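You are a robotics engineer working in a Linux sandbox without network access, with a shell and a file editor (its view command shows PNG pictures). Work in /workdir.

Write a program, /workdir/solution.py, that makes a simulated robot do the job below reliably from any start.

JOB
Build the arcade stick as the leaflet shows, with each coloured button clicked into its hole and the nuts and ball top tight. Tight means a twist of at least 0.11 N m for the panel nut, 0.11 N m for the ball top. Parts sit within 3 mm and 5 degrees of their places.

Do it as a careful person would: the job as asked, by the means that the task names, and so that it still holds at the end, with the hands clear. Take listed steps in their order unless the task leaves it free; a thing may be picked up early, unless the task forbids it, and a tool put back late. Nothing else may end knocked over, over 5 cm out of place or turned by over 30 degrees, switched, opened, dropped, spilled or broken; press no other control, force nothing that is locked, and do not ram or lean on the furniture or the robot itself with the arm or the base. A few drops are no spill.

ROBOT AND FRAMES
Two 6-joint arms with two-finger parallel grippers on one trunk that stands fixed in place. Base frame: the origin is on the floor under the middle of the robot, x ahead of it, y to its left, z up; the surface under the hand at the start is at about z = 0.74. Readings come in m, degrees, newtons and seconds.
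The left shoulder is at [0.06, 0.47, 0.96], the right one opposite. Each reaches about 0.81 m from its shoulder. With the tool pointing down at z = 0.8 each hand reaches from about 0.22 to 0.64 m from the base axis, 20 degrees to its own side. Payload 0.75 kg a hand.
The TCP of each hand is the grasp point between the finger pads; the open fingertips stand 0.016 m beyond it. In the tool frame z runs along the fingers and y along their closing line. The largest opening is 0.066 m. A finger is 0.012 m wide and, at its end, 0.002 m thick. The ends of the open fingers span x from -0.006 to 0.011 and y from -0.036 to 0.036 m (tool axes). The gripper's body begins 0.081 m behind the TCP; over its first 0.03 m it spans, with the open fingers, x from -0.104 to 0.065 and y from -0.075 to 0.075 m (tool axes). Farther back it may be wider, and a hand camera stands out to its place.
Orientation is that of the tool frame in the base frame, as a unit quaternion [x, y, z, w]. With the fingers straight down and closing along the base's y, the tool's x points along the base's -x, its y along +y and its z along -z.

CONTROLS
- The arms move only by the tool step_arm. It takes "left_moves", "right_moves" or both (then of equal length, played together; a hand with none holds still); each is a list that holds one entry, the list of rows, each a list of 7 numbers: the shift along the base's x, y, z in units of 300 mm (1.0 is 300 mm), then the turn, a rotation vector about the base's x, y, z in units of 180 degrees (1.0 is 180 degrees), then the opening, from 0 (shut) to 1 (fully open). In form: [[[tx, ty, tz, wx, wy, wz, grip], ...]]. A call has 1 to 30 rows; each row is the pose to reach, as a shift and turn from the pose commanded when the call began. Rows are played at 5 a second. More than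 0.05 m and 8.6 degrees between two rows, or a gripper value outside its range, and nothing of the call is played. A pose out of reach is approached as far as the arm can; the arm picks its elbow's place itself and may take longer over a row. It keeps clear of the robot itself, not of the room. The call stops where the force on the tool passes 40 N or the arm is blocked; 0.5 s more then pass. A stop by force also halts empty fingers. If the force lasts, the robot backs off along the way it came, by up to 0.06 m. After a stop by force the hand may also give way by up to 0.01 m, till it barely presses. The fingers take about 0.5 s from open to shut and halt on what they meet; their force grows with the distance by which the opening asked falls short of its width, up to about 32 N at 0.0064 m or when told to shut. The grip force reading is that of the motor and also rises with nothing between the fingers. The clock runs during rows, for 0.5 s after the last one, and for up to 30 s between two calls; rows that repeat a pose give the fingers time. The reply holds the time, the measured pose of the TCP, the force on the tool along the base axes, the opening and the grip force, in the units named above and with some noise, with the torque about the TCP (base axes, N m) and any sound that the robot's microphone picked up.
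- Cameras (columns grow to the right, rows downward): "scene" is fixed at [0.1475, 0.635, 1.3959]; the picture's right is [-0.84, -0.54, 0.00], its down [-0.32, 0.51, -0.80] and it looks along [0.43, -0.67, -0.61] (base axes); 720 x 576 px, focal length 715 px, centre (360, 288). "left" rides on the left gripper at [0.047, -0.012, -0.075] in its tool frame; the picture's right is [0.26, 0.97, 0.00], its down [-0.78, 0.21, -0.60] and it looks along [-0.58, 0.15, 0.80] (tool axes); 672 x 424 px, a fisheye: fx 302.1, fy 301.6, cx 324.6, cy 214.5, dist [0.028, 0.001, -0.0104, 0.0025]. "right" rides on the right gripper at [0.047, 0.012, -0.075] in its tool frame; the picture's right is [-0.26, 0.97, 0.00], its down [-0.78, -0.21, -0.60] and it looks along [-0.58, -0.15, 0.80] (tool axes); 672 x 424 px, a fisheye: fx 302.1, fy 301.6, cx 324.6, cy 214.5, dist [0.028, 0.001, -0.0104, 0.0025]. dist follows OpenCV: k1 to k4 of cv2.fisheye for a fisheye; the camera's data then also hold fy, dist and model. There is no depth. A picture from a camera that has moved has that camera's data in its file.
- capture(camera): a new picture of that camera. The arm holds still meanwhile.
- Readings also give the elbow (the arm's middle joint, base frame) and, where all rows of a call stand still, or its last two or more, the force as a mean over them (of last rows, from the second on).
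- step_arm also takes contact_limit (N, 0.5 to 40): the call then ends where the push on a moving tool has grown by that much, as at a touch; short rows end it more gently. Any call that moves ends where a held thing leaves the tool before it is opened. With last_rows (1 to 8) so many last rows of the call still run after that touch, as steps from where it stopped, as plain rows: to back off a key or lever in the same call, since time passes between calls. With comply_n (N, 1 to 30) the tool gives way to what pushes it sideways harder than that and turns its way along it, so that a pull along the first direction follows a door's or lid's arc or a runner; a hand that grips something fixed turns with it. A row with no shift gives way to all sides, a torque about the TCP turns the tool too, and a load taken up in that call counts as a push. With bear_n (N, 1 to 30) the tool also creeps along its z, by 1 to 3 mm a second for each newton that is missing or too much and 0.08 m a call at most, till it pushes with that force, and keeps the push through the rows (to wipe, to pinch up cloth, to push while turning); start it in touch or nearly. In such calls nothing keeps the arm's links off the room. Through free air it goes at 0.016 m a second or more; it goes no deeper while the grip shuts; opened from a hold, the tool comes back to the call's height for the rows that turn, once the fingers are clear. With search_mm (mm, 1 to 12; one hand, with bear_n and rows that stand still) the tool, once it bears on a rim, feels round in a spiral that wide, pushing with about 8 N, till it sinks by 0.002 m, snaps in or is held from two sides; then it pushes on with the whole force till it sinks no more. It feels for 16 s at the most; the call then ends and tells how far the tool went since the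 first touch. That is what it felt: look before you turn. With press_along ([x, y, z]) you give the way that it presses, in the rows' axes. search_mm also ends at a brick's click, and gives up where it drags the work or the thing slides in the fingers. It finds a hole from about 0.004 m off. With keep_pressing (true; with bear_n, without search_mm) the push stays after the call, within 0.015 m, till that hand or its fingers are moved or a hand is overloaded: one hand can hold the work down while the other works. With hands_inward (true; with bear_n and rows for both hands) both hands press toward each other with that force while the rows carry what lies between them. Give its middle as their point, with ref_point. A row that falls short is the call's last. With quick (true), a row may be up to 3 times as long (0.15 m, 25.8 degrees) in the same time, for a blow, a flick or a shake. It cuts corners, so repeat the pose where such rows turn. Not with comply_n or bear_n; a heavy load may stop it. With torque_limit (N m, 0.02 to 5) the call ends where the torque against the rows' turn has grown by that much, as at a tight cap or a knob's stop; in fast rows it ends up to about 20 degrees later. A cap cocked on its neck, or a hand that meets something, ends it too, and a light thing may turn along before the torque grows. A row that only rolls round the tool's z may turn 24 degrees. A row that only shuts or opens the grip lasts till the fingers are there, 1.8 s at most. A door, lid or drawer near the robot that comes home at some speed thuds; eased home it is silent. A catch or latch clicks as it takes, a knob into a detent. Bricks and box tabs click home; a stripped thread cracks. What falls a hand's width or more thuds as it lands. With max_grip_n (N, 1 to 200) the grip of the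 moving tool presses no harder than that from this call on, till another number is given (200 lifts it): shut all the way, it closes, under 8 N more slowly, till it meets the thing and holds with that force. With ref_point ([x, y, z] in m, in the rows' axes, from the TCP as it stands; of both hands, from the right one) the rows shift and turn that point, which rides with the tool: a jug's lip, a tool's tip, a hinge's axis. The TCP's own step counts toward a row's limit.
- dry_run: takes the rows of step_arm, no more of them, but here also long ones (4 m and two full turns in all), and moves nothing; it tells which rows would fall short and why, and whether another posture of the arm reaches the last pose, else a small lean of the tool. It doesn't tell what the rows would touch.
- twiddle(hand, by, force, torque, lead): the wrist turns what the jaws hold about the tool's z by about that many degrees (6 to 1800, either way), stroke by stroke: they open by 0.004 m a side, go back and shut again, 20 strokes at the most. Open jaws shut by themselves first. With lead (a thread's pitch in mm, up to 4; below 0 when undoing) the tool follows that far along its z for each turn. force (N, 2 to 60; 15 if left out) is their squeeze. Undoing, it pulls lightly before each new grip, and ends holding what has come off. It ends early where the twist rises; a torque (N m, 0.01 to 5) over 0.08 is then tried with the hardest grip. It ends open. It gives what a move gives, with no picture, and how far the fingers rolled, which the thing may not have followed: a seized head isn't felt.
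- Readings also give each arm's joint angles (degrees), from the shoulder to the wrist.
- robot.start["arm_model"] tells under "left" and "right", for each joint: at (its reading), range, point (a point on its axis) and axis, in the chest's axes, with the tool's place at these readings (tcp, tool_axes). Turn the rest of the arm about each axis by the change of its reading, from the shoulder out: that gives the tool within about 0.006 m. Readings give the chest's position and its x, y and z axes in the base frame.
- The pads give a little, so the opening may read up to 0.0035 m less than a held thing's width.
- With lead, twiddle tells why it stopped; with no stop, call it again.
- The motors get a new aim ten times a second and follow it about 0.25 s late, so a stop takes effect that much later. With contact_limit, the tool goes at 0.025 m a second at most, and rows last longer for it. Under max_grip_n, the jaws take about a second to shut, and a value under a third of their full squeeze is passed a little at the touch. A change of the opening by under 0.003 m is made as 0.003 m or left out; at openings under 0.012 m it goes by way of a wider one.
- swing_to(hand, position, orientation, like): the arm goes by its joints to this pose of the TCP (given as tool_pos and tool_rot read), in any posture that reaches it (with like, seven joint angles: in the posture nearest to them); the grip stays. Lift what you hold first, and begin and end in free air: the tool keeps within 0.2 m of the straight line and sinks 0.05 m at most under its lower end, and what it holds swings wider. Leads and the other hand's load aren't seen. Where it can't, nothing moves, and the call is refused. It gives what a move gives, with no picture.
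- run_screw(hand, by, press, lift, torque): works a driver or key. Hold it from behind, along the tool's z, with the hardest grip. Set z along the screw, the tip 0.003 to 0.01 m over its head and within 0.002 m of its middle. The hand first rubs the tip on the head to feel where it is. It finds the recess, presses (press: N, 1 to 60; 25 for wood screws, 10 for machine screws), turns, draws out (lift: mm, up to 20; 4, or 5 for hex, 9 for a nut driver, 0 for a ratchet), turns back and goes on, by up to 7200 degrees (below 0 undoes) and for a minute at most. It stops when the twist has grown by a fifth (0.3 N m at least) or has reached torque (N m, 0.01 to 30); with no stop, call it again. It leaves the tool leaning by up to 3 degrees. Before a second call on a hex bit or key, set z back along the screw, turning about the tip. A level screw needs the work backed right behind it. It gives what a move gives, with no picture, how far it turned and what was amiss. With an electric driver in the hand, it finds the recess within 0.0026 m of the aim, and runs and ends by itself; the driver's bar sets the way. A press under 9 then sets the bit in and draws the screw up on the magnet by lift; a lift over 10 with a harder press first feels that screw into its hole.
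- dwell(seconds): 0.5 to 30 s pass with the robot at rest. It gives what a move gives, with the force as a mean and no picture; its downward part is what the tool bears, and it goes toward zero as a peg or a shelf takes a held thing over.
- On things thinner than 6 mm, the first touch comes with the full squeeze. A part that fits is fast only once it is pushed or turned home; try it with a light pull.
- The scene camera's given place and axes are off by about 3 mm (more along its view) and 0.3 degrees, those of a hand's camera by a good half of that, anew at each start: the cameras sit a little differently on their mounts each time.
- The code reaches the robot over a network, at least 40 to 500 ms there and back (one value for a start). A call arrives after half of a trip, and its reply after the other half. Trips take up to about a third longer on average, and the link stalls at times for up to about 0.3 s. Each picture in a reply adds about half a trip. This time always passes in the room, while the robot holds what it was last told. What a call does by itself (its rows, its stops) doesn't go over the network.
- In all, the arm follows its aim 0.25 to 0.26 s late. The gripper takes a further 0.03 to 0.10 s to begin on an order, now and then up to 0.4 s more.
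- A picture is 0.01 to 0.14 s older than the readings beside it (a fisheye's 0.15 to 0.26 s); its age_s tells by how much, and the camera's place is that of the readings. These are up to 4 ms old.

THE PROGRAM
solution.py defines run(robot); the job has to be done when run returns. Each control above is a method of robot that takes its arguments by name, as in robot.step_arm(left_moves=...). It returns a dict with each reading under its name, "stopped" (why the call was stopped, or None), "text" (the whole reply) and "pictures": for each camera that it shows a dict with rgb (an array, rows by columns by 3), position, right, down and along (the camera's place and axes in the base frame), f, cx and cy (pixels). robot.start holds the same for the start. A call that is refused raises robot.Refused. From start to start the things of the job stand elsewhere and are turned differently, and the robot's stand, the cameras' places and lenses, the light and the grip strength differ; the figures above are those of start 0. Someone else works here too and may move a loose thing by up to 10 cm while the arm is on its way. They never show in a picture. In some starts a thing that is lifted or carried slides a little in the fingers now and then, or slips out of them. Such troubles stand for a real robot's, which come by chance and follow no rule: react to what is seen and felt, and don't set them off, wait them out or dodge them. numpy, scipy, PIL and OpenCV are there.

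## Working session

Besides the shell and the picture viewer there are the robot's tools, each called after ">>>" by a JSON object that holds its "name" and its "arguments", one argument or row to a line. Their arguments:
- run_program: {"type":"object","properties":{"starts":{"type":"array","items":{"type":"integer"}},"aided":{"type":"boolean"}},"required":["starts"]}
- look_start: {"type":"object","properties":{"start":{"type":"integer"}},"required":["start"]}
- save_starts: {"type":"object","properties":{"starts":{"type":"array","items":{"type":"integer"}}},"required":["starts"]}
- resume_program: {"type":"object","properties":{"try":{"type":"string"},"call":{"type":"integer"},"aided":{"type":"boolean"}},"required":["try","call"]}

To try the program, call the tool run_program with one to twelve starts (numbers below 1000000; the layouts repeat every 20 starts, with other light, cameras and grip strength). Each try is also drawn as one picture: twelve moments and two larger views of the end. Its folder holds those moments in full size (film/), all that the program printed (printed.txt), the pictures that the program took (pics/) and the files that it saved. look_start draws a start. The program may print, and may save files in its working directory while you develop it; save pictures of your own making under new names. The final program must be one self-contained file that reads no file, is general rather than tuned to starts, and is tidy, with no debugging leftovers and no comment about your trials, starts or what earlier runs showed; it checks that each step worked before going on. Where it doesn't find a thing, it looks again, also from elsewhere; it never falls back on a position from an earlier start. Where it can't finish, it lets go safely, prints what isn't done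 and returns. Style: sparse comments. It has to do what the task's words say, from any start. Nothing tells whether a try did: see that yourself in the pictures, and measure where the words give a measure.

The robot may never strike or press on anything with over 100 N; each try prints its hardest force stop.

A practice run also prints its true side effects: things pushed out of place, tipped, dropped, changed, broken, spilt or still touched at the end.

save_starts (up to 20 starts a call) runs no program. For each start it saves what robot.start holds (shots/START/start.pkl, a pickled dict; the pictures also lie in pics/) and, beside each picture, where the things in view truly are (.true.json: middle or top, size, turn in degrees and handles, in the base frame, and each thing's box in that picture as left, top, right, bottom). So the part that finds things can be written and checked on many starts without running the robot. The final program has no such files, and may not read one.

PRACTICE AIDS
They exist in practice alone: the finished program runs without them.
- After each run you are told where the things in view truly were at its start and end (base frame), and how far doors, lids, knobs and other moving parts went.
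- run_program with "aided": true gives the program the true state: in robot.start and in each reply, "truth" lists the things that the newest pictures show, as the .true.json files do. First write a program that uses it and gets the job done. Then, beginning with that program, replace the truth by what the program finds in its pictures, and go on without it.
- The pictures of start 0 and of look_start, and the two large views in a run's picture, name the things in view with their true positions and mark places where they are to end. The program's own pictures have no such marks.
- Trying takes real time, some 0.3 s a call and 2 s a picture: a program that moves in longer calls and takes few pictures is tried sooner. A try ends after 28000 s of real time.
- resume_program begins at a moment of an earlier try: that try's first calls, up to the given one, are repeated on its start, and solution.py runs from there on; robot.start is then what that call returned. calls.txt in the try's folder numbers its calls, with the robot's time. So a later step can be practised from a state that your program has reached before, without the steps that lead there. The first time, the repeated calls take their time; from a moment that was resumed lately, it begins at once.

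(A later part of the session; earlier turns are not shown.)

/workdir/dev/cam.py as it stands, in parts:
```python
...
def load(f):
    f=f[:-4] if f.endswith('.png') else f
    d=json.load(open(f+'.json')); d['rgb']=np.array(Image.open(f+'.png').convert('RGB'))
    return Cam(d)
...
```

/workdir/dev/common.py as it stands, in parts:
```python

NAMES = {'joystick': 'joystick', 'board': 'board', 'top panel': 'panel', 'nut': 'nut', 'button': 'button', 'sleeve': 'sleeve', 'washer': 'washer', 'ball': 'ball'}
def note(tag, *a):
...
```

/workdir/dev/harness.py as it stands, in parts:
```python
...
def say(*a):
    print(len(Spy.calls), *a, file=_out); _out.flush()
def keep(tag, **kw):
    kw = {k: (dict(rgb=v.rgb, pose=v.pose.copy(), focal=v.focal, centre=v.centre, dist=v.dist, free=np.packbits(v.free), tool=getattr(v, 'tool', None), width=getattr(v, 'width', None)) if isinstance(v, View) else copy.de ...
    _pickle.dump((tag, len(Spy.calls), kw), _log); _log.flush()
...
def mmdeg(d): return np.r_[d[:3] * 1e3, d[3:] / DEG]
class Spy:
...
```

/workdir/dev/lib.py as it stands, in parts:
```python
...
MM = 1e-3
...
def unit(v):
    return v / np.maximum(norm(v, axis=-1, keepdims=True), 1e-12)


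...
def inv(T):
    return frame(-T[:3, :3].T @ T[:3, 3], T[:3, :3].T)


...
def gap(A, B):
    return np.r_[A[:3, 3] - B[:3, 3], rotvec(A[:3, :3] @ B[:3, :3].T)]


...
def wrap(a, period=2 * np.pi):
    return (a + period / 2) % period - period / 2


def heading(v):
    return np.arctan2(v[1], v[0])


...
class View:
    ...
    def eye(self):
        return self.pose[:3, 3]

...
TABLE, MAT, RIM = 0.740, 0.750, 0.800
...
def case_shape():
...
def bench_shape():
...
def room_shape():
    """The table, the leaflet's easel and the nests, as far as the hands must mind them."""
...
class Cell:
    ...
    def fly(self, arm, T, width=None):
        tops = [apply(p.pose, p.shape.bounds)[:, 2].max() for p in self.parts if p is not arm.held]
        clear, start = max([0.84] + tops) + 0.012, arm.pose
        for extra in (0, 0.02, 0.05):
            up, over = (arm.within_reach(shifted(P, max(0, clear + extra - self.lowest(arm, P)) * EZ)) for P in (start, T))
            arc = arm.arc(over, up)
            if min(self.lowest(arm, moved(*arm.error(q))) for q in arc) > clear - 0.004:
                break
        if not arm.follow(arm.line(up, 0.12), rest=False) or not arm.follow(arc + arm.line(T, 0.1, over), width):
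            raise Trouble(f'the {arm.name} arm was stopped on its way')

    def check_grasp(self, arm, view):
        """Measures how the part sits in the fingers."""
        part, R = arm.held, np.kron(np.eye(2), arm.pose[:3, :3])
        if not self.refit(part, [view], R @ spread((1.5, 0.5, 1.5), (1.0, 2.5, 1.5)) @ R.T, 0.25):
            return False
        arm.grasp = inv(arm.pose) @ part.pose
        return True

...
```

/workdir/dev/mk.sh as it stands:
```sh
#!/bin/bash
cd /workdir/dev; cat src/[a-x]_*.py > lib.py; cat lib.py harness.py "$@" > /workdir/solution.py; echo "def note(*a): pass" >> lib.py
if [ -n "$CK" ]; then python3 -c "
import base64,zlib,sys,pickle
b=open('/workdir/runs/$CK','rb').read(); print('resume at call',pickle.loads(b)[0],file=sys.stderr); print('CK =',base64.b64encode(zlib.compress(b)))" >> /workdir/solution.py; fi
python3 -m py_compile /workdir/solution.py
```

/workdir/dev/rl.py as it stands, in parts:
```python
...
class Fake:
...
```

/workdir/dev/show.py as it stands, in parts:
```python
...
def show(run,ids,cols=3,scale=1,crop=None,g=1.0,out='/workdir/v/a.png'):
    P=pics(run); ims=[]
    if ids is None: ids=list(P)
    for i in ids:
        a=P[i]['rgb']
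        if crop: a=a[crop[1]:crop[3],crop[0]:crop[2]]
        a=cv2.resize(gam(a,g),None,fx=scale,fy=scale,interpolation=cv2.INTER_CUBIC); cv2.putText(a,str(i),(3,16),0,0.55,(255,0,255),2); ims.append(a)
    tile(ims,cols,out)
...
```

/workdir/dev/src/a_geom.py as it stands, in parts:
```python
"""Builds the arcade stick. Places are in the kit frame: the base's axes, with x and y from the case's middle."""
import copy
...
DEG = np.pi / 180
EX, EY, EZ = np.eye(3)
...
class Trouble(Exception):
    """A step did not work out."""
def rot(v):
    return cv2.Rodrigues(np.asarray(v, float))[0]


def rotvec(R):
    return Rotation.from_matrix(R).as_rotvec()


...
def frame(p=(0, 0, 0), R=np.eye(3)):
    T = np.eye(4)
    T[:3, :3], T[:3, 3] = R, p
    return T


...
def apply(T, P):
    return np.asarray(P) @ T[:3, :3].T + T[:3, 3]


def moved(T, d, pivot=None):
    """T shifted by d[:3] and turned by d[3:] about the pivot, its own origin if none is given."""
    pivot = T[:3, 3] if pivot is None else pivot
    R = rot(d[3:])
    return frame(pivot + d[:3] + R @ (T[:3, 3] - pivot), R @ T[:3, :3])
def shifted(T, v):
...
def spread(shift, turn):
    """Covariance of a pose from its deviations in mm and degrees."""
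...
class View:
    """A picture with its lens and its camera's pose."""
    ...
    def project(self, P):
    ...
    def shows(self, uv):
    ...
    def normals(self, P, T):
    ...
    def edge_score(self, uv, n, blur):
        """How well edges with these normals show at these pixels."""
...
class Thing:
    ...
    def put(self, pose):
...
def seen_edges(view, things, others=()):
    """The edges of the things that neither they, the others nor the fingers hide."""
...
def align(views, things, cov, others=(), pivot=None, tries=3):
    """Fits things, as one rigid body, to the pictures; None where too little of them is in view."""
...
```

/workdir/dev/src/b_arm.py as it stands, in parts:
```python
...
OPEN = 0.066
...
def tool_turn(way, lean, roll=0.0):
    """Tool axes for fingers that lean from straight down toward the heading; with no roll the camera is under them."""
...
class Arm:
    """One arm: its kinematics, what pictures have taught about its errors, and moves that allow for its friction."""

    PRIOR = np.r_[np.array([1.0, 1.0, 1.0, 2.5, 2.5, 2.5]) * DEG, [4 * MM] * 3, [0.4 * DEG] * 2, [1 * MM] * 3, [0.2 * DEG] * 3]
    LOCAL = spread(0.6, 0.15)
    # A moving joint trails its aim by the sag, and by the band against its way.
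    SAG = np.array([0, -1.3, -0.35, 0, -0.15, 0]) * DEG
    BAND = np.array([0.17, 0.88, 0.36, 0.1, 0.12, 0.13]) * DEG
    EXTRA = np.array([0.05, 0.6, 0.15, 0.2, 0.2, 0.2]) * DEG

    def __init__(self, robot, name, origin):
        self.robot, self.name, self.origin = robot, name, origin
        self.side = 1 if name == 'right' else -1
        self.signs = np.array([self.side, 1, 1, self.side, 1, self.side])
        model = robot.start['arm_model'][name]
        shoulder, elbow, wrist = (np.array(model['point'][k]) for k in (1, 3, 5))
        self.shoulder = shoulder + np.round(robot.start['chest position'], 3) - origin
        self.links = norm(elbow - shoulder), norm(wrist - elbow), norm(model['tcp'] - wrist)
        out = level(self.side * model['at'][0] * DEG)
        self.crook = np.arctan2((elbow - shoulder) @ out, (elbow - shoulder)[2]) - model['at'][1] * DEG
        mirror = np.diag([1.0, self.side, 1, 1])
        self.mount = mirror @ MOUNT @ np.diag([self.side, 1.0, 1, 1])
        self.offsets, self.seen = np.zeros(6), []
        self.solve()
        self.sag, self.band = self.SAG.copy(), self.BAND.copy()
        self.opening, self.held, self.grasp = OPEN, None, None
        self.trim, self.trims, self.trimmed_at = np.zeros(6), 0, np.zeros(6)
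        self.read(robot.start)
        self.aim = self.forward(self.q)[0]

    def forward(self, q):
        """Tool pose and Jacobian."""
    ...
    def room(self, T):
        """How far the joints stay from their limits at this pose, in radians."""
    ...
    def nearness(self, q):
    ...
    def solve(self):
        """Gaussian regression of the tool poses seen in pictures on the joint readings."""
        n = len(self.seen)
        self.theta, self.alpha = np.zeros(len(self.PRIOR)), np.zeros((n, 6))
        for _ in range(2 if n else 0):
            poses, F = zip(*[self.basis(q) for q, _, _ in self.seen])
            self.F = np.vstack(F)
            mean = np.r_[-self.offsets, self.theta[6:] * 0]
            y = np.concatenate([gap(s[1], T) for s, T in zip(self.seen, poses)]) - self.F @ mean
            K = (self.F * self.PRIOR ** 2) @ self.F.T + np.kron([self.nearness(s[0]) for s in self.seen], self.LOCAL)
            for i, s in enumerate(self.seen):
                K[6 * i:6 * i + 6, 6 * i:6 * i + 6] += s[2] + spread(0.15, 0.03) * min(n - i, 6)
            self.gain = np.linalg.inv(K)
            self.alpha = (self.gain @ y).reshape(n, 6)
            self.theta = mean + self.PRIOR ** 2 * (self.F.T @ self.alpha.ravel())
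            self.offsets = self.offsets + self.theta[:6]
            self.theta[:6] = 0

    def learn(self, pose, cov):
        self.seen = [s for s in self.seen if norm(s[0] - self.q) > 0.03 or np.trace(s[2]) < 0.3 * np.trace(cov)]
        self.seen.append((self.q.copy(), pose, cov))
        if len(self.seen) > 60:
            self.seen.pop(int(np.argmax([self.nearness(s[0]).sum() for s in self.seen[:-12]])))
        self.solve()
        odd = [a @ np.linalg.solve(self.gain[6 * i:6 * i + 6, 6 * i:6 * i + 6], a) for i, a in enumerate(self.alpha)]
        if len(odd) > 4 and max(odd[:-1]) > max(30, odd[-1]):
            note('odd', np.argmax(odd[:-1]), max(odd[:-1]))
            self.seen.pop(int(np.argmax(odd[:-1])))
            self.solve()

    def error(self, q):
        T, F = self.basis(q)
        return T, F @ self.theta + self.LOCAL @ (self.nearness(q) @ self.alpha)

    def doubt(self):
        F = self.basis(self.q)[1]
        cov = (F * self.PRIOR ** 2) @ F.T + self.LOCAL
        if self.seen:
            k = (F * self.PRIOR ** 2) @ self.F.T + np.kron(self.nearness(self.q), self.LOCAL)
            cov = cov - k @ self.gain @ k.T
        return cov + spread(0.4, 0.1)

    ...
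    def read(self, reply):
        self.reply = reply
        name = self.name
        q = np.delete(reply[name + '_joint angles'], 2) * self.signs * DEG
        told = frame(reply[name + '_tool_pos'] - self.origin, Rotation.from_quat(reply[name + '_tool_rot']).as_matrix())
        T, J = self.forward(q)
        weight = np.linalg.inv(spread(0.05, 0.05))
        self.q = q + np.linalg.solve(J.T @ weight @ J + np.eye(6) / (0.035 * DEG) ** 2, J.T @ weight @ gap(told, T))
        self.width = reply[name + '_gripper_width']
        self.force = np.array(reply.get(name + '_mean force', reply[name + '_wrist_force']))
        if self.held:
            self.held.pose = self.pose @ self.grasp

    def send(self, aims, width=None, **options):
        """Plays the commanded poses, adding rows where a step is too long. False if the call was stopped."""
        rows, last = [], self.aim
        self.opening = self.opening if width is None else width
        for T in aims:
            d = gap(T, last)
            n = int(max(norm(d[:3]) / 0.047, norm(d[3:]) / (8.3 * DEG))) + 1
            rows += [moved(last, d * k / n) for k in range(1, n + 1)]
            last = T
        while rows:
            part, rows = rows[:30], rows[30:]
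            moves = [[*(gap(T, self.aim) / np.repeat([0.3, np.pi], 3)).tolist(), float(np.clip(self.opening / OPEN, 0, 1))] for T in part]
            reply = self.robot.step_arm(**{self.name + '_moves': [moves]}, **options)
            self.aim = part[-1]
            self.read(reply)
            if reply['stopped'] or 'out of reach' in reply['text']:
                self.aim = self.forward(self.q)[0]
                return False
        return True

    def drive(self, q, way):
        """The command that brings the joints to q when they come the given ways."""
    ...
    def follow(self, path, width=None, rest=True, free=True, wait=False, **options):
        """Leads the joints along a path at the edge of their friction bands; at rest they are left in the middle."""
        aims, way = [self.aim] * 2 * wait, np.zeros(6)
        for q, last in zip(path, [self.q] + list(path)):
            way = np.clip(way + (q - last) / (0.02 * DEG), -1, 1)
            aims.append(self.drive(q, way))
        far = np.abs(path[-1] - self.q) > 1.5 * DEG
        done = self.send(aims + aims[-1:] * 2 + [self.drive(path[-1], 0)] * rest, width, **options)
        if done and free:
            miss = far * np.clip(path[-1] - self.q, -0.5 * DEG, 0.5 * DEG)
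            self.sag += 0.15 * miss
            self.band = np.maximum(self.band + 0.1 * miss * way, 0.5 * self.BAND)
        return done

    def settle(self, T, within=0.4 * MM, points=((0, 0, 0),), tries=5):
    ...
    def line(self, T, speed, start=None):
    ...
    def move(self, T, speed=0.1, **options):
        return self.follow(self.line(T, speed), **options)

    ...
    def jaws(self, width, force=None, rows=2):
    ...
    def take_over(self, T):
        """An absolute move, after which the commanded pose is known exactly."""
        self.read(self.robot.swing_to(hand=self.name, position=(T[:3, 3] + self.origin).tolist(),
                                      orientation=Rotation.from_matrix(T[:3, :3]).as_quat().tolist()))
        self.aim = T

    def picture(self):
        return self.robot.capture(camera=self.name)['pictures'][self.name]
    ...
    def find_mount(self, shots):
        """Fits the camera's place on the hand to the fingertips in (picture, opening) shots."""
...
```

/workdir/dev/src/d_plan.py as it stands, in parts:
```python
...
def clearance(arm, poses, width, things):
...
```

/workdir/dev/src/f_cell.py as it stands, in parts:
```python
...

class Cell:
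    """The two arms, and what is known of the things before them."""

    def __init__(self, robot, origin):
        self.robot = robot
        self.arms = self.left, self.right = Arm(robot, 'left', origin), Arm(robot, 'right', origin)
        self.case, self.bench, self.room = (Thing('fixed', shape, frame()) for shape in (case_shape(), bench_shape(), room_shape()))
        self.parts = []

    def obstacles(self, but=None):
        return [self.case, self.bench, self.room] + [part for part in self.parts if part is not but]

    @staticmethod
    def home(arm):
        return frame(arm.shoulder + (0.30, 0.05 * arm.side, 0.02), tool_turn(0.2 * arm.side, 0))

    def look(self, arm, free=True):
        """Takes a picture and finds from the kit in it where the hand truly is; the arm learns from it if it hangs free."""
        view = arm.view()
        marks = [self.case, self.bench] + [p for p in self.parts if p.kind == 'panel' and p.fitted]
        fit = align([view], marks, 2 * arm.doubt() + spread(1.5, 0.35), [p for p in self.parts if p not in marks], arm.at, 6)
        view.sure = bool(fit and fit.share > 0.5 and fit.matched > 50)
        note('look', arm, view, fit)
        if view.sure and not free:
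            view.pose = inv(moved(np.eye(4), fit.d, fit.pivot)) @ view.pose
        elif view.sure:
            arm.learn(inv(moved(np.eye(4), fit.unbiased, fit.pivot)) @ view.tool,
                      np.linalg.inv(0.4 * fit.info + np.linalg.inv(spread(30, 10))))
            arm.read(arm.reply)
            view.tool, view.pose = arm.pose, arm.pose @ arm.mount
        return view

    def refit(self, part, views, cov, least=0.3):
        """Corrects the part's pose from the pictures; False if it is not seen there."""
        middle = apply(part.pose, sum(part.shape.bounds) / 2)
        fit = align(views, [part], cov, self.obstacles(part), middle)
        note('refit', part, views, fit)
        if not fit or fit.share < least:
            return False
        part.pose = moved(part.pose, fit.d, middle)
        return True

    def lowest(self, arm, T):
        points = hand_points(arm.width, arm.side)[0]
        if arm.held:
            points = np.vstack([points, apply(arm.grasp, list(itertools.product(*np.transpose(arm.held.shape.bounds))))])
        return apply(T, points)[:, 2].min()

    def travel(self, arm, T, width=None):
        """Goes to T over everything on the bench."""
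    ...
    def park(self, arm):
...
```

```bash
cd /workdir/dev; cp -r src src_v2; cp common.py common_v2.py; python3 - <<'E'
p='src/b_arm.py'; s=open(p).read()
def sub(a,b,n=1):
    global s
    assert s.count(a)>=1,a
    s=s.replace(a,b)
sub('''    def __init__(self, robot, name, origin):
        self.robot, self.name, self.origin = robot, name, origin''','''    def __init__(self, robot, name):
        self.robot, self.name = robot, name''')
sub("np.round(robot.start['chest position'], 3) - origin","np.round(robot.start['chest position'], 3)")
sub("self.offsets, self.seen = np.zeros(6), []","self.offsets, self.seen, self.creep = np.zeros(6), [], 0.0")
sub("reply[name + '_tool_pos'] - self.origin","reply[name + '_tool_pos']")
sub("(T[:3, 3] + self.origin).tolist()","T[:3, 3].tolist()")
sub("    LOCAL = spread(0.6, 0.15)\n","    LOCAL = spread(0.6, 0.15)\n    # What one push on the case may add to the variance of its place, and so to that of every pose found from it.\n    CREEP = spread((0.7, 0.7, 0), (0, 0, 0.15))\n")
sub("for q, _, _ in self.seen]","for q, *_ in self.seen]")
sub('''            for i, s in enumerate(self.seen):
                K[6''','''            K += np.kron(np.minimum.outer(self.creeps, self.creeps), self.CREEP)
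            for i, s in enumerate(self.seen):
                K[6''')
sub("        self.theta, self.alpha = np.zeros(len(self.PRIOR)), np.zeros((n, 6))\n","        self.theta, self.alpha, self.creeps = np.zeros(len(self.PRIOR)), np.zeros((n, 6)), np.array([s[3] for s in self.seen])\n")
sub("self.seen.append((self.q.copy(), pose, cov))","self.seen.append((self.q.copy(), pose, cov, self.creep))")
sub("F @ self.theta + self.LOCAL @ (self.nearness(q) @ self.alpha)","F @ self.theta + self.LOCAL @ (self.nearness(q) @ self.alpha) + self.CREEP @ (self.creeps @ self.alpha)")
sub("cov = (F * self.PRIOR ** 2) @ F.T + self.LOCAL\n","cov = (F * self.PRIOR ** 2) @ F.T + self.LOCAL + self.creep * self.CREEP\n")
sub("+ np.kron(self.nearness(self.q), self.LOCAL)\n","+ np.kron(self.nearness(self.q), self.LOCAL) + np.kron(self.creeps, self.CREEP)\n")
sub("adding rows where a step is too long. False if the call was stopped.","adding rows where a step is too long.")
sub('''            if reply['stopped'] or 'out of reach' in reply['text']:
                self.aim = self.forward(self.q)[0]
                return False
        return True
''','''            if reply['stopped'] or 'out of reach' in reply['text']:
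                self.aim, self.adrift = self.drive(self.q, 0), True
                raise Trouble(f"the {self.name} hand did not get through: {reply['stopped'] or 'out of reach'}")
''')
sub("        self.aim = self.forward(self.q)[0]\n\n    def forward","        self.aim, self.adrift = self.forward(self.q)[0], False\n\n    def forward")
sub('''        done = self.send(aims + aims[-1:] * 2 + [self.drive(path[-1], 0)] * rest, width, **options)
        if done and free:''','''        self.send(aims + aims[-1:] * 2 + [self.drive(path[-1], 0)] * rest, width, **options)
        if free:''')
sub("0.5 * self.BAND)\n        return done\n","0.5 * self.BAND)\n")
sub("        return self.follow(self.line(T, speed), **options)","        self.follow(self.line(T, speed), **options)")
sub("        self.aim = T\n\n    def picture","        self.aim, self.adrift = T, False\n\n    def picture")
open(p,'w').write(s)

p='src/a_geom.py'; s=open(p).read()
sub("Builds the arcade stick. Places are in the kit frame: the base's axes, with x and y from the case's middle.","Builds the arcade stick. Poses are in the base frame; the kit's own measures are from the floor under the case's middle.")
s+='''

def scan(views, things, offsets, blur, others=(), count=60):
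    """How well the things' edges show when they are shifted by each offset: the mean for each view, and its weight."""
    scores, weights = np.zeros((2, len(views), len(offsets)))
    for k, view in enumerate(views):
        P, T, W = seen_edges(view, things, others)
        thin = max(1, len(P) // count)
        if len(P) > 3:
            P, T, W = P[::thin], T[::thin], W[::thin]
            uv = view.project(P + offsets[:, None])
            weights[k] = view.shows(uv) @ W * thin
            scores[k] = view.edge_score(uv, view.normals(P, T)[1], blur) @ W * thin
    return scores, weights
'''
open(p,'w').write(s)
E
cat > t53.py <<'E'
from rl import *
import time,json
def scene_view(picture):
    return View(picture, frame(picture['position'], np.transpose([picture['right'], picture['down'], picture['along']])))
def find_kit(view):
    kit = [Thing('fixed', shape, frame()) for shape in (case_shape(), bench_shape())]
    grid = np.stack(np.meshgrid(np.arange(-0.08, 0.08, 0.005), np.arange(-0.08, 0.08, 0.005), 0), -1).reshape(-1, 3)
    found = []
    for x, y, yaw in itertools.product((0.42, 0.58), (-0.16, 0, 0.16), np.arange(-30, 31, 3) * DEG):
        pose = frame((x, y, 0), rot(EZ * yaw))
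        score = scan([view], [t.put(pose) for t in kit], grid, 3, count=150)[0][0]
        found.append((score.max(), shifted(pose, grid[score.argmax()])))
    fits = []
    for _, pose in sorted(found, key=lambda f: -f[0])[:3]:
        fit = align([view], [t.put(pose) for t in kit], spread((5, 5, 3), (0.3, 0.3, 2)), pivot=pose[:3, 3] + MAT * EZ)
        if fit: fits.append((fit.matched, fit.share, moved(pose, fit.d, fit.pivot)))
    return max(fits,key=lambda f:f[0]),sorted([round(f[0]) for f in found])[-4:]
for st in range(20):
    S=Fake(st).start; t=time.time()
    (m,sh,pose),top=find_kit(scene_view(S['pictures']['scene']))
    T=json.load(open(f'/workdir/shots/{st}/pics/000_scene.true.json')); T=T if isinstance(T,list) else T['things']
    b=[t for t in T if t['name']=='top panel'][0]['centre']; o=np.array([b[0]+.035,b[1]-.238,0])
    print(st,o,(apply(pose,MAT*EZ)-o-MAT*EZ)*1e3,rotvec(pose[:3,:3])/DEG,'%.0f %.2f'%(m,sh),top,'%.1fs'%(time.time()-t))
E
./mk.sh common.py; python3 t53.py
```

```text
0 [ 0.6  -0.01  0.  ] [3.69 5.96 3.41] [ 0.15 -0.24  0.21] 386 0.60 [146, 174, 180, 240] 2.2s
1 [ 0.55 -0.01  0.  ] [-2.05  8.67  4.49] [ 0.41 -0.08  0.52] 263 0.38 [97, 98, 105, 137] 2.1s
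2 [ 0.5  -0.01  0.  ] [-0.33 -1.23  3.24] [-0.13  0.01 -0.02] 399 0.65 [153, 154, 182, 196] 2.1s
3 [ 0.5  -0.01  0.  ] [0.33 1.1  0.38] [0.11 0.08 0.21] 419 0.57 [157, 159, 190, 203] 2.0s
4 [ 0.55 -0.01  0.  ] [ 0.96 -0.62 -0.47] [ 0.29 -0.1  -0.04] 356 0.49 [130, 150, 154, 202] 2.0s
5 [ 0.55 -0.01  0.  ] [-7.69 -5.01 -1.85] [ 0.12 -0.11 -0.51] 389 0.67 [127, 146, 159, 198] 2.0s
6 [ 0.5  -0.01  0.  ] [5.15 4.68 4.05] [ 0.63 -0.18 -0.24] 367 0.50 [112, 114, 118, 150] 2.0s
7 [ 0.45 -0.01  0.  ] [ 0.65  4.97 -8.15] [ 0.3  -0.07 -0.13] 379 0.55 [102, 111, 116, 150] 2.0s
8 [ 0.6  -0.01  0.  ] [2.62 3.42 0.7 ] [ 0.11 -0.13 -0.04] 420 0.66 [133, 168, 177, 222] 2.0s
9 [ 0.5  -0.06  0.  ] [-2.21  3.81 -3.5 ] [-0.35 -0.32  0.19] 397 0.55 [174, 197, 203, 231] 1.9s
10 [ 0.45 -0.01  0.  ] [0.05 8.43 0.45] [ 0.32 -0.36  0.01] 251 0.44 [88, 90, 106, 116] 2.0s
11 [ 0.5  -0.01  0.  ] [2.02 0.32 3.22] [ 0.18 -0.08  0.1 ] 344 0.49 [126, 133, 142, 170] 2.0s
12 [ 0.45 -0.06  0.  ] [9.24 0.88 2.36] [ 0.21 -0.27  0.07] 366 0.52 [113, 116, 126, 175] 2.0s
13 [ 0.55 -0.01  0.  ] [2.88 1.24 4.75] [0.1  0.13 0.12] 537 0.69 [157, 198, 200, 263] 2.0s
14 [ 0.5  -0.01  0.  ] [ 3.64 -1.17 -1.18] [-0.26  0.11  0.29] 421 0.69 [158, 168, 185, 222] 2.2s
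15 [ 0.5  -0.01  0.  ] [ 0.25 -0.81  3.63] [-0.29 -0.09  0.07] 434 0.69 [175, 176, 213, 227] 2.0s
16 [ 0.55 -0.01  0.  ] [-6.29  6.84 -3.17] [0.07 0.1  0.02] 316 0.64 [104, 120, 126, 165] 1.9s
17 [ 0.5  -0.01  0.  ] [-4.01 -1.37  0.92] [-0.07 -0.4  -0.07] 416 0.61 [216, 219, 232, 297] 1.9s
18 [ 0.5  -0.01  0.  ] [-3.54  1.47  4.09] [ 0.4  -0.09  0.25] 397 0.55 [143, 155, 171, 183] 1.9s
19 [ 0.5  -0.01  0.  ] [ 0.74  6.06 -5.96] [0.33 0.22 0.27] 443 0.71 [168, 170, 207, 227] 1.9s
```

```bash
cd /workdir/dev; python3 - <<'E'
p='src/b_arm.py'; s=open(p).read()
s=s.replace("[4 * MM] * 3, [0.4 * DEG] * 2","7 * MM, 7 * MM, 4 * MM, [0.4 * DEG] * 2")
open(p,'w').write(s)
p='src/d_plan.py'; s=open(p).read()
s+='''

def viewpoint(arm, target, distance, lean, roll, twist, things):
    """The reachable pose, nearest to the angles wished for, that shows the target beyond the fingertips."""
    sight = arm.mount[:3, 3] + distance * unit(np.array([-0.26, -0.07 * arm.side, 1]))
    angles = np.array(list(itertools.product(range(0, 66, 5), range(-180, 180, 15), range(-60, 61, 15))))
    wish = (wrap(angles - (lean, roll * arm.side, twist * arm.side), 360) / (12, 60, 40)) ** 2
    for lean, roll, twist in angles[np.argsort(wish.sum(1))] * DEG:
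        R = tool_turn(heading(target - arm.shoulder) + twist, lean, roll)
        T = frame(target - R @ sight, R)
        if arm.room(T) > 4 * DEG and arm.room(shifted(T, 0.02 * EZ)) > DEG and clearance(arm, [T], OPEN, things) > 0.01:
            return T
    raise Trouble(f'the {arm.name} hand cannot look there')
'''
open(p,'w').write(s)
p='src/f_cell.py'; s=open(p).read()
a=s.index('class Cell'); b=s.index('    def obstacles')
s=s[:a]+'''class Cell:
    """The two arms, and what is known of the things before them."""

    def __init__(self, robot):
        self.robot = robot
        self.arms = self.left, self.right = Arm(robot, 'left'), Arm(robot, 'right')
        self.case, self.bench, self.room = (Thing('fixed', shape, frame()) for shape in (case_shape(), bench_shape(), room_shape()))
        self.parts = []

    def place(self, x, y, z):
        """A point given in mm of the kit."""
        return apply(self.bench.pose, np.array([x, y, z]) * MM)

    def glance(self, arm, target, distance=0.24, lean=0, roll=0, twist=0):
        self.travel(arm, viewpoint(arm, target, distance, lean, roll, twist, self.obstacles()), OPEN)
        return self.look(arm)

    def prepare(self):
        """Finds the kit, and teaches each arm where its camera sits and how far off its readings are."""
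        pose = find_kit(self.robot.start['pictures']['scene'])
        for arm in self.arms:
            arm.take_over(self.home(arm))
        if pose is None:
            pose = find_kit(self.robot.capture(camera='scene')['pictures']['scene'])
        if pose is None:
            raise Trouble('the case is not in sight')
        self.case.pose = self.bench.pose = self.room.pose = pose
        views = []
        for arm in self.arms:
            s = arm.side
            self.travel(arm, viewpoint(arm, self.place(-90, -160 * s, 750), 0.24, 10, 0, 0, self.obstacles()))
            shots = []
            for width in (0.025, 0.06):
                arm.jaws(width)
                shots.append((arm.picture(), arm.width))
            note('mount', arm.find_mount(shots).share)
            for y, distance, lean, roll, twist in ((-50, 0.24, 10, 0, 0), (-30, 0.19, 30, 150, 0), (-110, 0.2, 0, -70, 0),
                                                   (0, 0.2, 35, 0, 0), (-90, 0.19, 0, 60, 0)):
                views.append(self.glance(arm, self.place(0, y * s, 790), distance, lean, roll, twist))
        return views

'''+s[b:]
open(p,'w').write(s)
E
cat > src/e_find.py <<'E'


def grid(*axes):
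    return np.stack(np.meshgrid(*axes, indexing='ij'), -1).reshape(-1, len(axes))


def find_kit(picture):
    """The pose of the case on its mat, from the scene camera; None if it does not show."""
    view = View(picture, frame(picture['position'], np.transpose([picture['right'], picture['down'], picture['along']])))
    kit = [Thing('fixed', shape, frame()) for shape in (case_shape(), bench_shape())]
    offsets = grid(*[np.arange(-0.08, 0.08, 0.005)] * 2, [0])
    found = []
    for x, y, yaw in itertools.product((0.42, 0.58), (-0.16, 0, 0.16), np.arange(-30, 31, 3) * DEG):
        pose = frame((x, y, 0), rot(EZ * yaw))
        score = scan([view], [t.put(pose) for t in kit], offsets, 3, count=150)[0][0]
        found.append((score.max(), shifted(pose, offsets[score.argmax()])))
    pose = max(found, key=lambda f: f[0])[1]
    fit = align([view], [t.put(pose) for t in kit], spread((5, 5, 3), (0.3, 0.3, 2)), pivot=pose[:3, 3] + MAT * EZ)
    if not fit or fit.share < 0.25:
        return None
    pose = moved(pose, fit.d, fit.pivot)
    return frame(apply(pose, MAT * EZ) * (1, 1, 0), rot(EZ * heading(pose[:3, 0])))
E
cat > common.py <<'E'

CELL = []
def K(p): return apply(inv(CELL[0].bench.pose), p) * 1e3
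def note(tag, *a):
    if tag == 'look':
        arm, v, f = a
        say('look', arm.name, K(arm.at), *(('innov', mmdeg(-f.d), 'n %d sh %.2f' % (f.count, f.share), 'sd', np.sqrt(np.diag(f.cov))[:3] * 1e3) if f else ()), '' if v.sure else 'BAD')
        w = copy.copy(v)
        if v.sure: w.pose = inv(moved(np.eye(4), f.d, f.pivot)) @ v.pose
        c = CELL[0]
        keep('look', view=w, hand=arm.name, q=arm.q, sure=v.sure, kit=c.bench.pose, case=c.case.pose, parts=[(p.kind, p.pose, p.colour, p.fitted) for p in c.parts])
    elif tag == 'refit':
        p, vs, f = a
        say('  refit', p.kind, *((mmdeg(f.d), 'n %d sh %.2f' % (f.count, f.share), 'sd', mmdeg(np.sqrt(np.diag(f.cov))), '->', K(moved(p.pose, f.d, f.pivot)[:3, 3])) if f else ('none',)))
        if f: keep('refit', kind=p.kind, before=p.pose, pose=moved(p.pose, f.d, f.pivot))
    elif tag == 'at pick': say('  at pick err', mmdeg(gap(a[0].pose, a[1])), a[2])
    elif tag == 'shut': say('  shut width %.1f of %.1f' % (a[0].width * 1e3, a[1].width * 1e3), a[0].reply[a[0].name + '_grasp_force'])
    elif tag == 'sink': say('sink', K(a[0] / 1e3), *a[1:])
    else: say(tag, *a)
E
cat > s1.py <<'E'

def run(robot):
    robot = Spy(robot); c = Cell(robot); CELL.append(c); keep('truth', truth=robot.truth)
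    V = c.prepare()
    for x, y in ((40, -230), (40, -360), (-80, -380), (-80, -250), (-80, -120), (-190, -300), (-190, -150), (-200, -20)):
        V.append(c.glance(c.right, c.place(x, y, 760), .25, 0, 0, 0))
    for x, y, lean, roll, twist in ((-170, -40, 30, 0, 0), (-140, -230, 30, 0, 50), (0, -260, 30, 0, -40), (-60, -340, 25, 0, 30), (-150, -120, 25, 0, -45)):
        V.append(c.glance(c.right, c.place(x, y, 760), .23, lean, roll, twist))
    for x, y, lean, roll, twist in ((-170, 30, 10, 0, 0), (-150, -100, 40, 0, 0)):
        V.append(c.glance(c.left, c.place(x, y, 760), .25, lean, roll, twist))
    c.park(c.left)
    p = robot.capture(camera='scene')['pictures']['scene']
    keep('scene', view=View(p, frame(p['position'], np.transpose([p['right'], p['down'], p['along']]))))
    keep('arms', arms=[{k: v for k, v in vars(a).items() if k not in ('robot', 'reply')} for a in c.arms])
E
./mk.sh common.py s1.py
```

```text
(no output)
```

>>> {"name": "run_program", "arguments": {
  "starts": [43,44],
  "aided": true
}}

```text
start 43: the program crashed; ended at 7 s after 3 calls; force stops 0; side effects: none; picture: runs/028_start43/film.png
truly, at the start (base frame, m): encoder board middle [0.35, 0.08, 0.766], turned -90.0 degrees; joystick unit middle [0.269, -0.03, 0.789], turned -161.0 degrees; top panel middle [0.465, 0.228, 0.765], turned 0.0 degrees; shaft sleeve middle [0.363, -0.111, 0.768], turned 145.0 degrees; dust washer middle [0.333, -0.175, 0.761], turned -90.0 degrees; panel nut middle [0.426, -0.212, 0.756], turned -175.0 degrees; panel nut middle [0.397, -0.209, 0.756], turned -90.0 degrees; panel nut middle [0.341, -0.3, 0.756], turned -22.0 degrees; panel nut middle [0.383, -0.307, 0.756], turned -33.0 degrees; blue arcade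 button middle [0.487, -0.36, 0.755], turned 76.0 degrees; red arcade button middle [0.346, -0.371, 0.755], turned 8.0 degrees; yellow arcade button middle [0.511, -0.246, 0.765], turned -90.0 degrees; white arcade button middle [0.563, -0.246, 0.765], turned -90.0 degrees; white arcade button middle [0.332, -0.232, 0.765], turned -49.0 degrees; yellow arcade button middle [0.511, -0.192, 0.765], turned -90.0 degrees; blue arcade button middle [0.386, -0.254, 0.765], turned 4.0 degrees
truly, at the end (base frame, m): encoder board middle [0.35, 0.08, 0.766], turned -90.0 degrees; joystick unit middle [0.269, -0.03, 0.789], turned -161.0 degrees; top panel middle [0.465, 0.228, 0.765], turned 0.0 degrees; shaft sleeve middle [0.363, -0.111, 0.768], turned 145.0 degrees; dust washer middle [0.333, -0.175, 0.761], turned -90.0 degrees; panel nut middle [0.426, -0.212, 0.756], turned -175.0 degrees; panel nut middle [0.397, -0.209, 0.756], turned -90.0 degrees; panel nut middle [0.341, -0.3, 0.756], turned -22.0 degrees; panel nut middle [0.383, -0.307, 0.756], turned -33.0 degrees; blue arcade button middle [0.487, -0.36, 0.755], turned 76.0 degrees; red arcade button middle [0.346, -0.371, 0.755], turned 8.0 degrees; yellow arcade button middle [0.511, -0.246, 0.765], turned -90.0 degrees; white arcade button middle [0.563, -0.246, 0.765], turned -90.0 degrees; white arcade button middle [0.332, -0.232, 0.765], turned -49.0 degrees; yellow arcade button middle [0.511, -0.192, 0.765], turned -90.0 degrees; blue arcade button middle [0.386, -0.254, 0.765], turned 4.0 degrees
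Traceback (most recent call last):
  File "solution.py", line 1236, in run
    V = c.prepare()
  File "solution.py", line 1070, in prepare
    self.travel(arm, viewpoint(arm, self.place(-90, -160 * s, 750), 0.24, 10, 0, 0, self.obstacles()))
    ~~~~~~~~~~~^^^^^^^^^^^^^^^^^^^^^^^^^^^^^^^^^^^^^^^^^^^^^^^^^^^^^^^^^^^^^^^^^^^^^^^^^^^^^^^^^^^^^^^
  File "solution.py", line 1125, in travel
    self.fly(arm, T, width)
    ~~~~~~~~^^^^^^^^^^^^^^^
  File "solution.py", line 1139, in fly
    raise Trouble(f'the {arm.name} arm was stopped on its way')
<run_path>.Trouble: the left arm was stopped on its way

start 44: the program crashed; ended at 6 s after 3 calls; force stops 0; side effects: none; picture: runs/028_start44/film.png
truly, at the start (base frame, m): encoder board middle [0.4, 0.08, 0.766], turned -90.0 degrees; joystick unit middle [0.311, 0.085, 0.788], turned 103.0 degrees; top panel middle [0.515, 0.228, 0.765], turned 0.0 degrees; shaft sleeve middle [0.408, -0.115, 0.768], turned -48.0 degrees; dust washer middle [0.383, -0.175, 0.761], turned -90.0 degrees; panel nut middle [0.457, -0.158, 0.756], turned -86.0 degrees; panel nut middle [0.447, -0.209, 0.756], turned -90.0 degrees; panel nut middle [0.39, -0.309, 0.756], turned -171.0 degrees; panel nut middle [0.447, -0.315, 0.756], turned -90.0 degrees; blue arcade button middle [0.62, -0.396, 0.755], turned -33.0 degrees; red arcade button middle [0.509, -0.246, 0.765], turned -90.0 degrees; yellow arcade button middle [0.531, -0.376, 0.755], turned 159.0 degrees; white arcade button middle [0.563, -0.376, 0.755], turned -67.0 degrees; white arcade button middle [0.445, -0.27, 0.765], turned -157.0 degrees; yellow arcade button middle [0.561, -0.192, 0.765], turned -90.0 degrees; blue arcade button middle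 [0.613, -0.192, 0.765], turned -90.0 degrees
truly, at the end (base frame, m): encoder board middle [0.4, 0.08, 0.766], turned -90.0 degrees; joystick unit middle [0.311, 0.085, 0.788], turned 103.0 degrees; top panel middle [0.515, 0.228, 0.765], turned 0.0 degrees; shaft sleeve middle [0.408, -0.115, 0.768], turned -48.0 degrees; dust washer middle [0.383, -0.175, 0.761], turned -90.0 degrees; panel nut middle [0.457, -0.158, 0.756], turned -86.0 degrees; panel nut middle [0.447, -0.209, 0.756], turned -90.0 degrees; panel nut middle [0.39, -0.309, 0.756], turned -171.0 degrees; panel nut middle [0.447, -0.315, 0.756], turned -90.0 degrees; blue arcade button middle [0.62, -0.396, 0.755], turned -33.0 degrees; red arcade button middle [0.509, -0.246, 0.765], turned -90.0 degrees; yellow arcade button middle [0.531, -0.376, 0.755], turned 159.0 degrees; white arcade button middle [0.563, -0.376, 0.755], turned -67.0 degrees; white arcade button middle [0.445, -0.27, 0.765], turned -157.0 degrees; yellow arcade button middle [0.561, -0.192, 0.765], turned -90.0 degrees; blue arcade button middle [0.613, -0.192, 0.765], turned -90.0 degrees
Traceback (most recent call last):
  File "solution.py", line 1236, in run
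    V = c.prepare()
  File "solution.py", line 1070, in prepare
    self.travel(arm, viewpoint(arm, self.place(-90, -160 * s, 750), 0.24, 10, 0, 0, self.obstacles()))
    ~~~~~~~~~~~^^^^^^^^^^^^^^^^^^^^^^^^^^^^^^^^^^^^^^^^^^^^^^^^^^^^^^^^^^^^^^^^^^^^^^^^^^^^^^^^^^^^^^^
  File "solution.py", line 1125, in travel
    self.fly(arm, T, width)
    ~~~~~~~~^^^^^^^^^^^^^^^
  File "solution.py", line 1139, in fly
    raise Trouble(f'the {arm.name} arm was stopped on its way')
<run_path>.Trouble: the left arm was stopped on its way
```

```bash
cd /workdir; cut -c1-150 runs/028_start44/out.txt; tail -3 runs/028*/printed.txt
```

```text
tail: option used in invalid context -- 3
```

```bash
cd /workdir/dev; python3 - <<'E'
p='src/f_cell.py'; s=open(p).read()
a=s.index("        if not arm.follow(arm.line(up"); b=s.index("    def check_grasp")
s=s[:a]+'''        arm.follow(arm.line(up, 0.12), rest=False)
        arm.follow(arc + arm.line(T, 0.1, over), width)

'''+s[b:]
open(p,'w').write(s)
E
./mk.sh common.py s1.py; python3 -m pyflakes lib.py 2>&1 | head
```

```text
python3.13: No module named pyflakes
```

>>> {"name": "run_program", "arguments": {
  "starts": [44],
  "aided": true
}}

```text
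start 44: the program ran to its end; ended at 198 s after 100 calls; force stops 0; side effects: none; picture: runs/029_start44/film.png
truly, at the start (base frame, m): encoder board middle [0.4, 0.08, 0.766], turned -90.0 degrees; joystick unit middle [0.311, 0.085, 0.788], turned 103.0 degrees; top panel middle [0.515, 0.228, 0.765], turned 0.0 degrees; shaft sleeve middle [0.408, -0.115, 0.768], turned -48.0 degrees; dust washer middle [0.383, -0.175, 0.761], turned -90.0 degrees; panel nut middle [0.457, -0.158, 0.756], turned -86.0 degrees; panel nut middle [0.447, -0.209, 0.756], turned -90.0 degrees; panel nut middle [0.39, -0.309, 0.756], turned -171.0 degrees; panel nut middle [0.447, -0.315, 0.756], turned -90.0 degrees; blue arcade button middle [0.62, -0.396, 0.755], turned -33.0 degrees; red arcade button middle [0.509, -0.246, 0.765], turned -90.0 degrees; yellow arcade button middle [0.531, -0.376, 0.755], turned 159.0 degrees; white arcade button middle [0.563, -0.376, 0.755], turned -67.0 degrees; white arcade button middle [0.445, -0.27, 0.765], turned -157.0 degrees; yellow arcade button middle [0.561, -0.192, 0.765], turned -90.0 degrees; blue arcade button middle [0.613, -0.192, 0.765], turned -90.0 degrees
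truly, at the end (base frame, m): encoder board middle [0.4, 0.08, 0.766], turned -90.0 degrees; joystick unit middle [0.311, 0.085, 0.788], turned 103.0 degrees; top panel middle [0.515, 0.228, 0.765], turned 0.0 degrees; shaft sleeve middle [0.408, -0.115, 0.768], turned -48.0 degrees; dust washer middle [0.383, -0.175, 0.761], turned -90.0 degrees; panel nut middle [0.457, -0.158, 0.756], turned -86.0 degrees; panel nut middle [0.447, -0.209, 0.756], turned -90.0 degrees; panel nut middle [0.39, -0.309, 0.756], turned -171.0 degrees; panel nut middle [0.447, -0.315, 0.756], turned -90.0 degrees; blue arcade button middle [0.62, -0.396, 0.755], turned -33.0 degrees; red arcade button middle [0.509, -0.246, 0.765], turned -90.0 degrees; yellow arcade button middle [0.531, -0.376, 0.755], turned 159.0 degrees; white arcade button middle [0.563, -0.376, 0.755], turned -67.0 degrees; white arcade button middle [0.445, -0.27, 0.765], turned -157.0 degrees; yellow arcade button middle [0.561, -0.192, 0.765], turned -90.0 degrees; blue arcade button middle [0.613, -0.192, 0.765], turned -90.0 degrees
```

```bash
cd /workdir; cut -c1-150 runs/029_start44/out.txt; tail -n 3 runs/029*/printed.txt
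```

```text
8 mount 0.8336717468533672
11 look left [-44.36  81.51 936.49] innov [ 1.29 -2.08  2.11 -1.78 -0.04 -0.66] n 652 sh 0.64 sd [0.3  0.35 0.43] 
15 look left [-36.98  64.67 884.91] innov [ 0.16  1.27 -1.43  0.08 -0.32  0.26] n 710 sh 0.81 sd [0.14 0.21 0.13] 
19 look left [-16.26 126.63 903.62] innov [ 0.18  0.04 -0.12 -0.23 -0.12  0.03] n 724 sh 0.77 sd [0.21 0.1  0.18] 
22 look left [-51.42  48.95 884.17] innov [-0.45  0.15 -0.55  0.24 -0.19  0.15] n 691 sh 0.76 sd [0.13 0.19 0.22] 
25 look left [-13.5   99.99 897.93] innov [ 0.18  0.18  0.19 -0.13  0.34  0.05] n 615 sh 0.80 sd [0.26 0.19 0.26] 
33 mount 0.8627690931517685
36 look right [-34.52 -73.97 943.51] innov [ 2.31  1.51 -0.42 -0.76 -1.11  1.17] n 610 sh 0.74 sd [0.37 0.24 0.29] 
40 look right [-40.54 -64.03 887.31] innov [ 0.98 -1.76  0.04  0.18  0.   -0.09] n 711 sh 0.86 sd [0.14 0.13 0.09] 
44 look right [  -8.73 -121.23  911.87] innov [1.33 0.19 0.17 0.15 0.   0.04] n 715 sh 0.67 sd [0.23 0.13 0.19] 
47 look right [-54.83 -46.96 887.52] innov [-0.12 -0.07  0.33  0.22 -0.09  0.12] n 662 sh 0.72 sd [0.15 0.2  0.19] 
50 look right [ -15.86 -101.22  899.64] innov [ 0.03  0.42 -0.1   0.05 -0.19  0.06] n 562 sh 0.83 sd [0.24 0.12 0.15] 
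53 look right [  22.16 -232.57  926.89] innov [ 0.99 -0.22  0.2   0.19 -0.01  0.02] n 320 sh 0.76 sd [0.63 0.5  0.2 ] 
56 look right [  21.49 -359.2   928.1 ] innov [-1.13 -2.    2.05  0.41  0.22 -0.02] n 120 sh 0.69 sd [1.38 0.87 1.22] 
59 look right [ -96.87 -377.85  931.32] innov [ 2.17 -0.19 -2.57 -0.09  0.25  0.01] n 136 sh 0.77 sd [0.86 1.11 1.53] 
62 look right [ -98.13 -251.22  928.57] innov [ 2.07 -0.42  1.07 -0.03  0.53  0.2 ] n 305 sh 0.61 sd [0.55 0.58 0.62] 
65 look right [ -94.79 -129.09  927.66] innov [-0.64  0.16 -0.31  0.04 -0.15 -0.04] n 570 sh 0.69 sd [0.24 0.22 0.2 ] 
68 look right [-207.24 -302.48  932.4 ] innov [-1.72 -0.87  0.08 -0.07 -0.   -0.05] n 321 sh 0.68 sd [0.42 0.58 0.83] 
71 look right [-205.75 -157.51  927.39] innov [-0.59  0.52  0.08  0.15 -0.02 -0.11] n 595 sh 0.66 sd [0.25 0.39 0.34] 
74 look right [-215.21  -30.31  930.37] innov [ 0.19  0.71 -0.33 -0.05 -0.07 -0.17] n 553 sh 0.65 sd [0.25 0.48 0.39] 
77 look right [-224.53 -103.62  886.67] innov [ 0.91  0.83 -1.79  0.19 -0.18  0.16] n 403 sh 0.65 sd [0.23 0.64 0.44] 
80 look right [-161.02 -311.62  886.42] innov [-2.27 -1.58 -0.55 -0.04 -0.11 -0.05] n 464 sh 0.69 sd [0.3  0.21 0.36] 
83 look right [ -77.55 -223.02  882.23] innov [-0.78 -0.66 -0.16  0.05 -0.07  0.  ] n 312 sh 0.64 sd [0.28 0.38 0.18] 
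86 look right [-115.07 -389.32  892.42] innov [-1.26 -0.92 -0.19  0.13 -0.16  0.11] n 248 sh 0.68 sd [0.64 0.34 0.57] 
89 look right [-223.95 -115.83  890.16] innov [-1.47 -0.3   0.5   0.1  -0.12  0.13] n 350 sh 0.78 sd [0.14 0.49 0.41] 
94 look left [-202.39   63.56  920.88] innov [ 0.4  -0.56 -0.7   0.03 -0.17 -0.01] n 458 sh 0.58 sd [0.29 0.54 0.4 ] 
97 look left [-187.31   14.16  876.  ] innov [ 0.18  1.37 -0.22  0.2  -0.18  0.18] n 472 sh 0.70 sd [0.23 0.44 0.26] 
```

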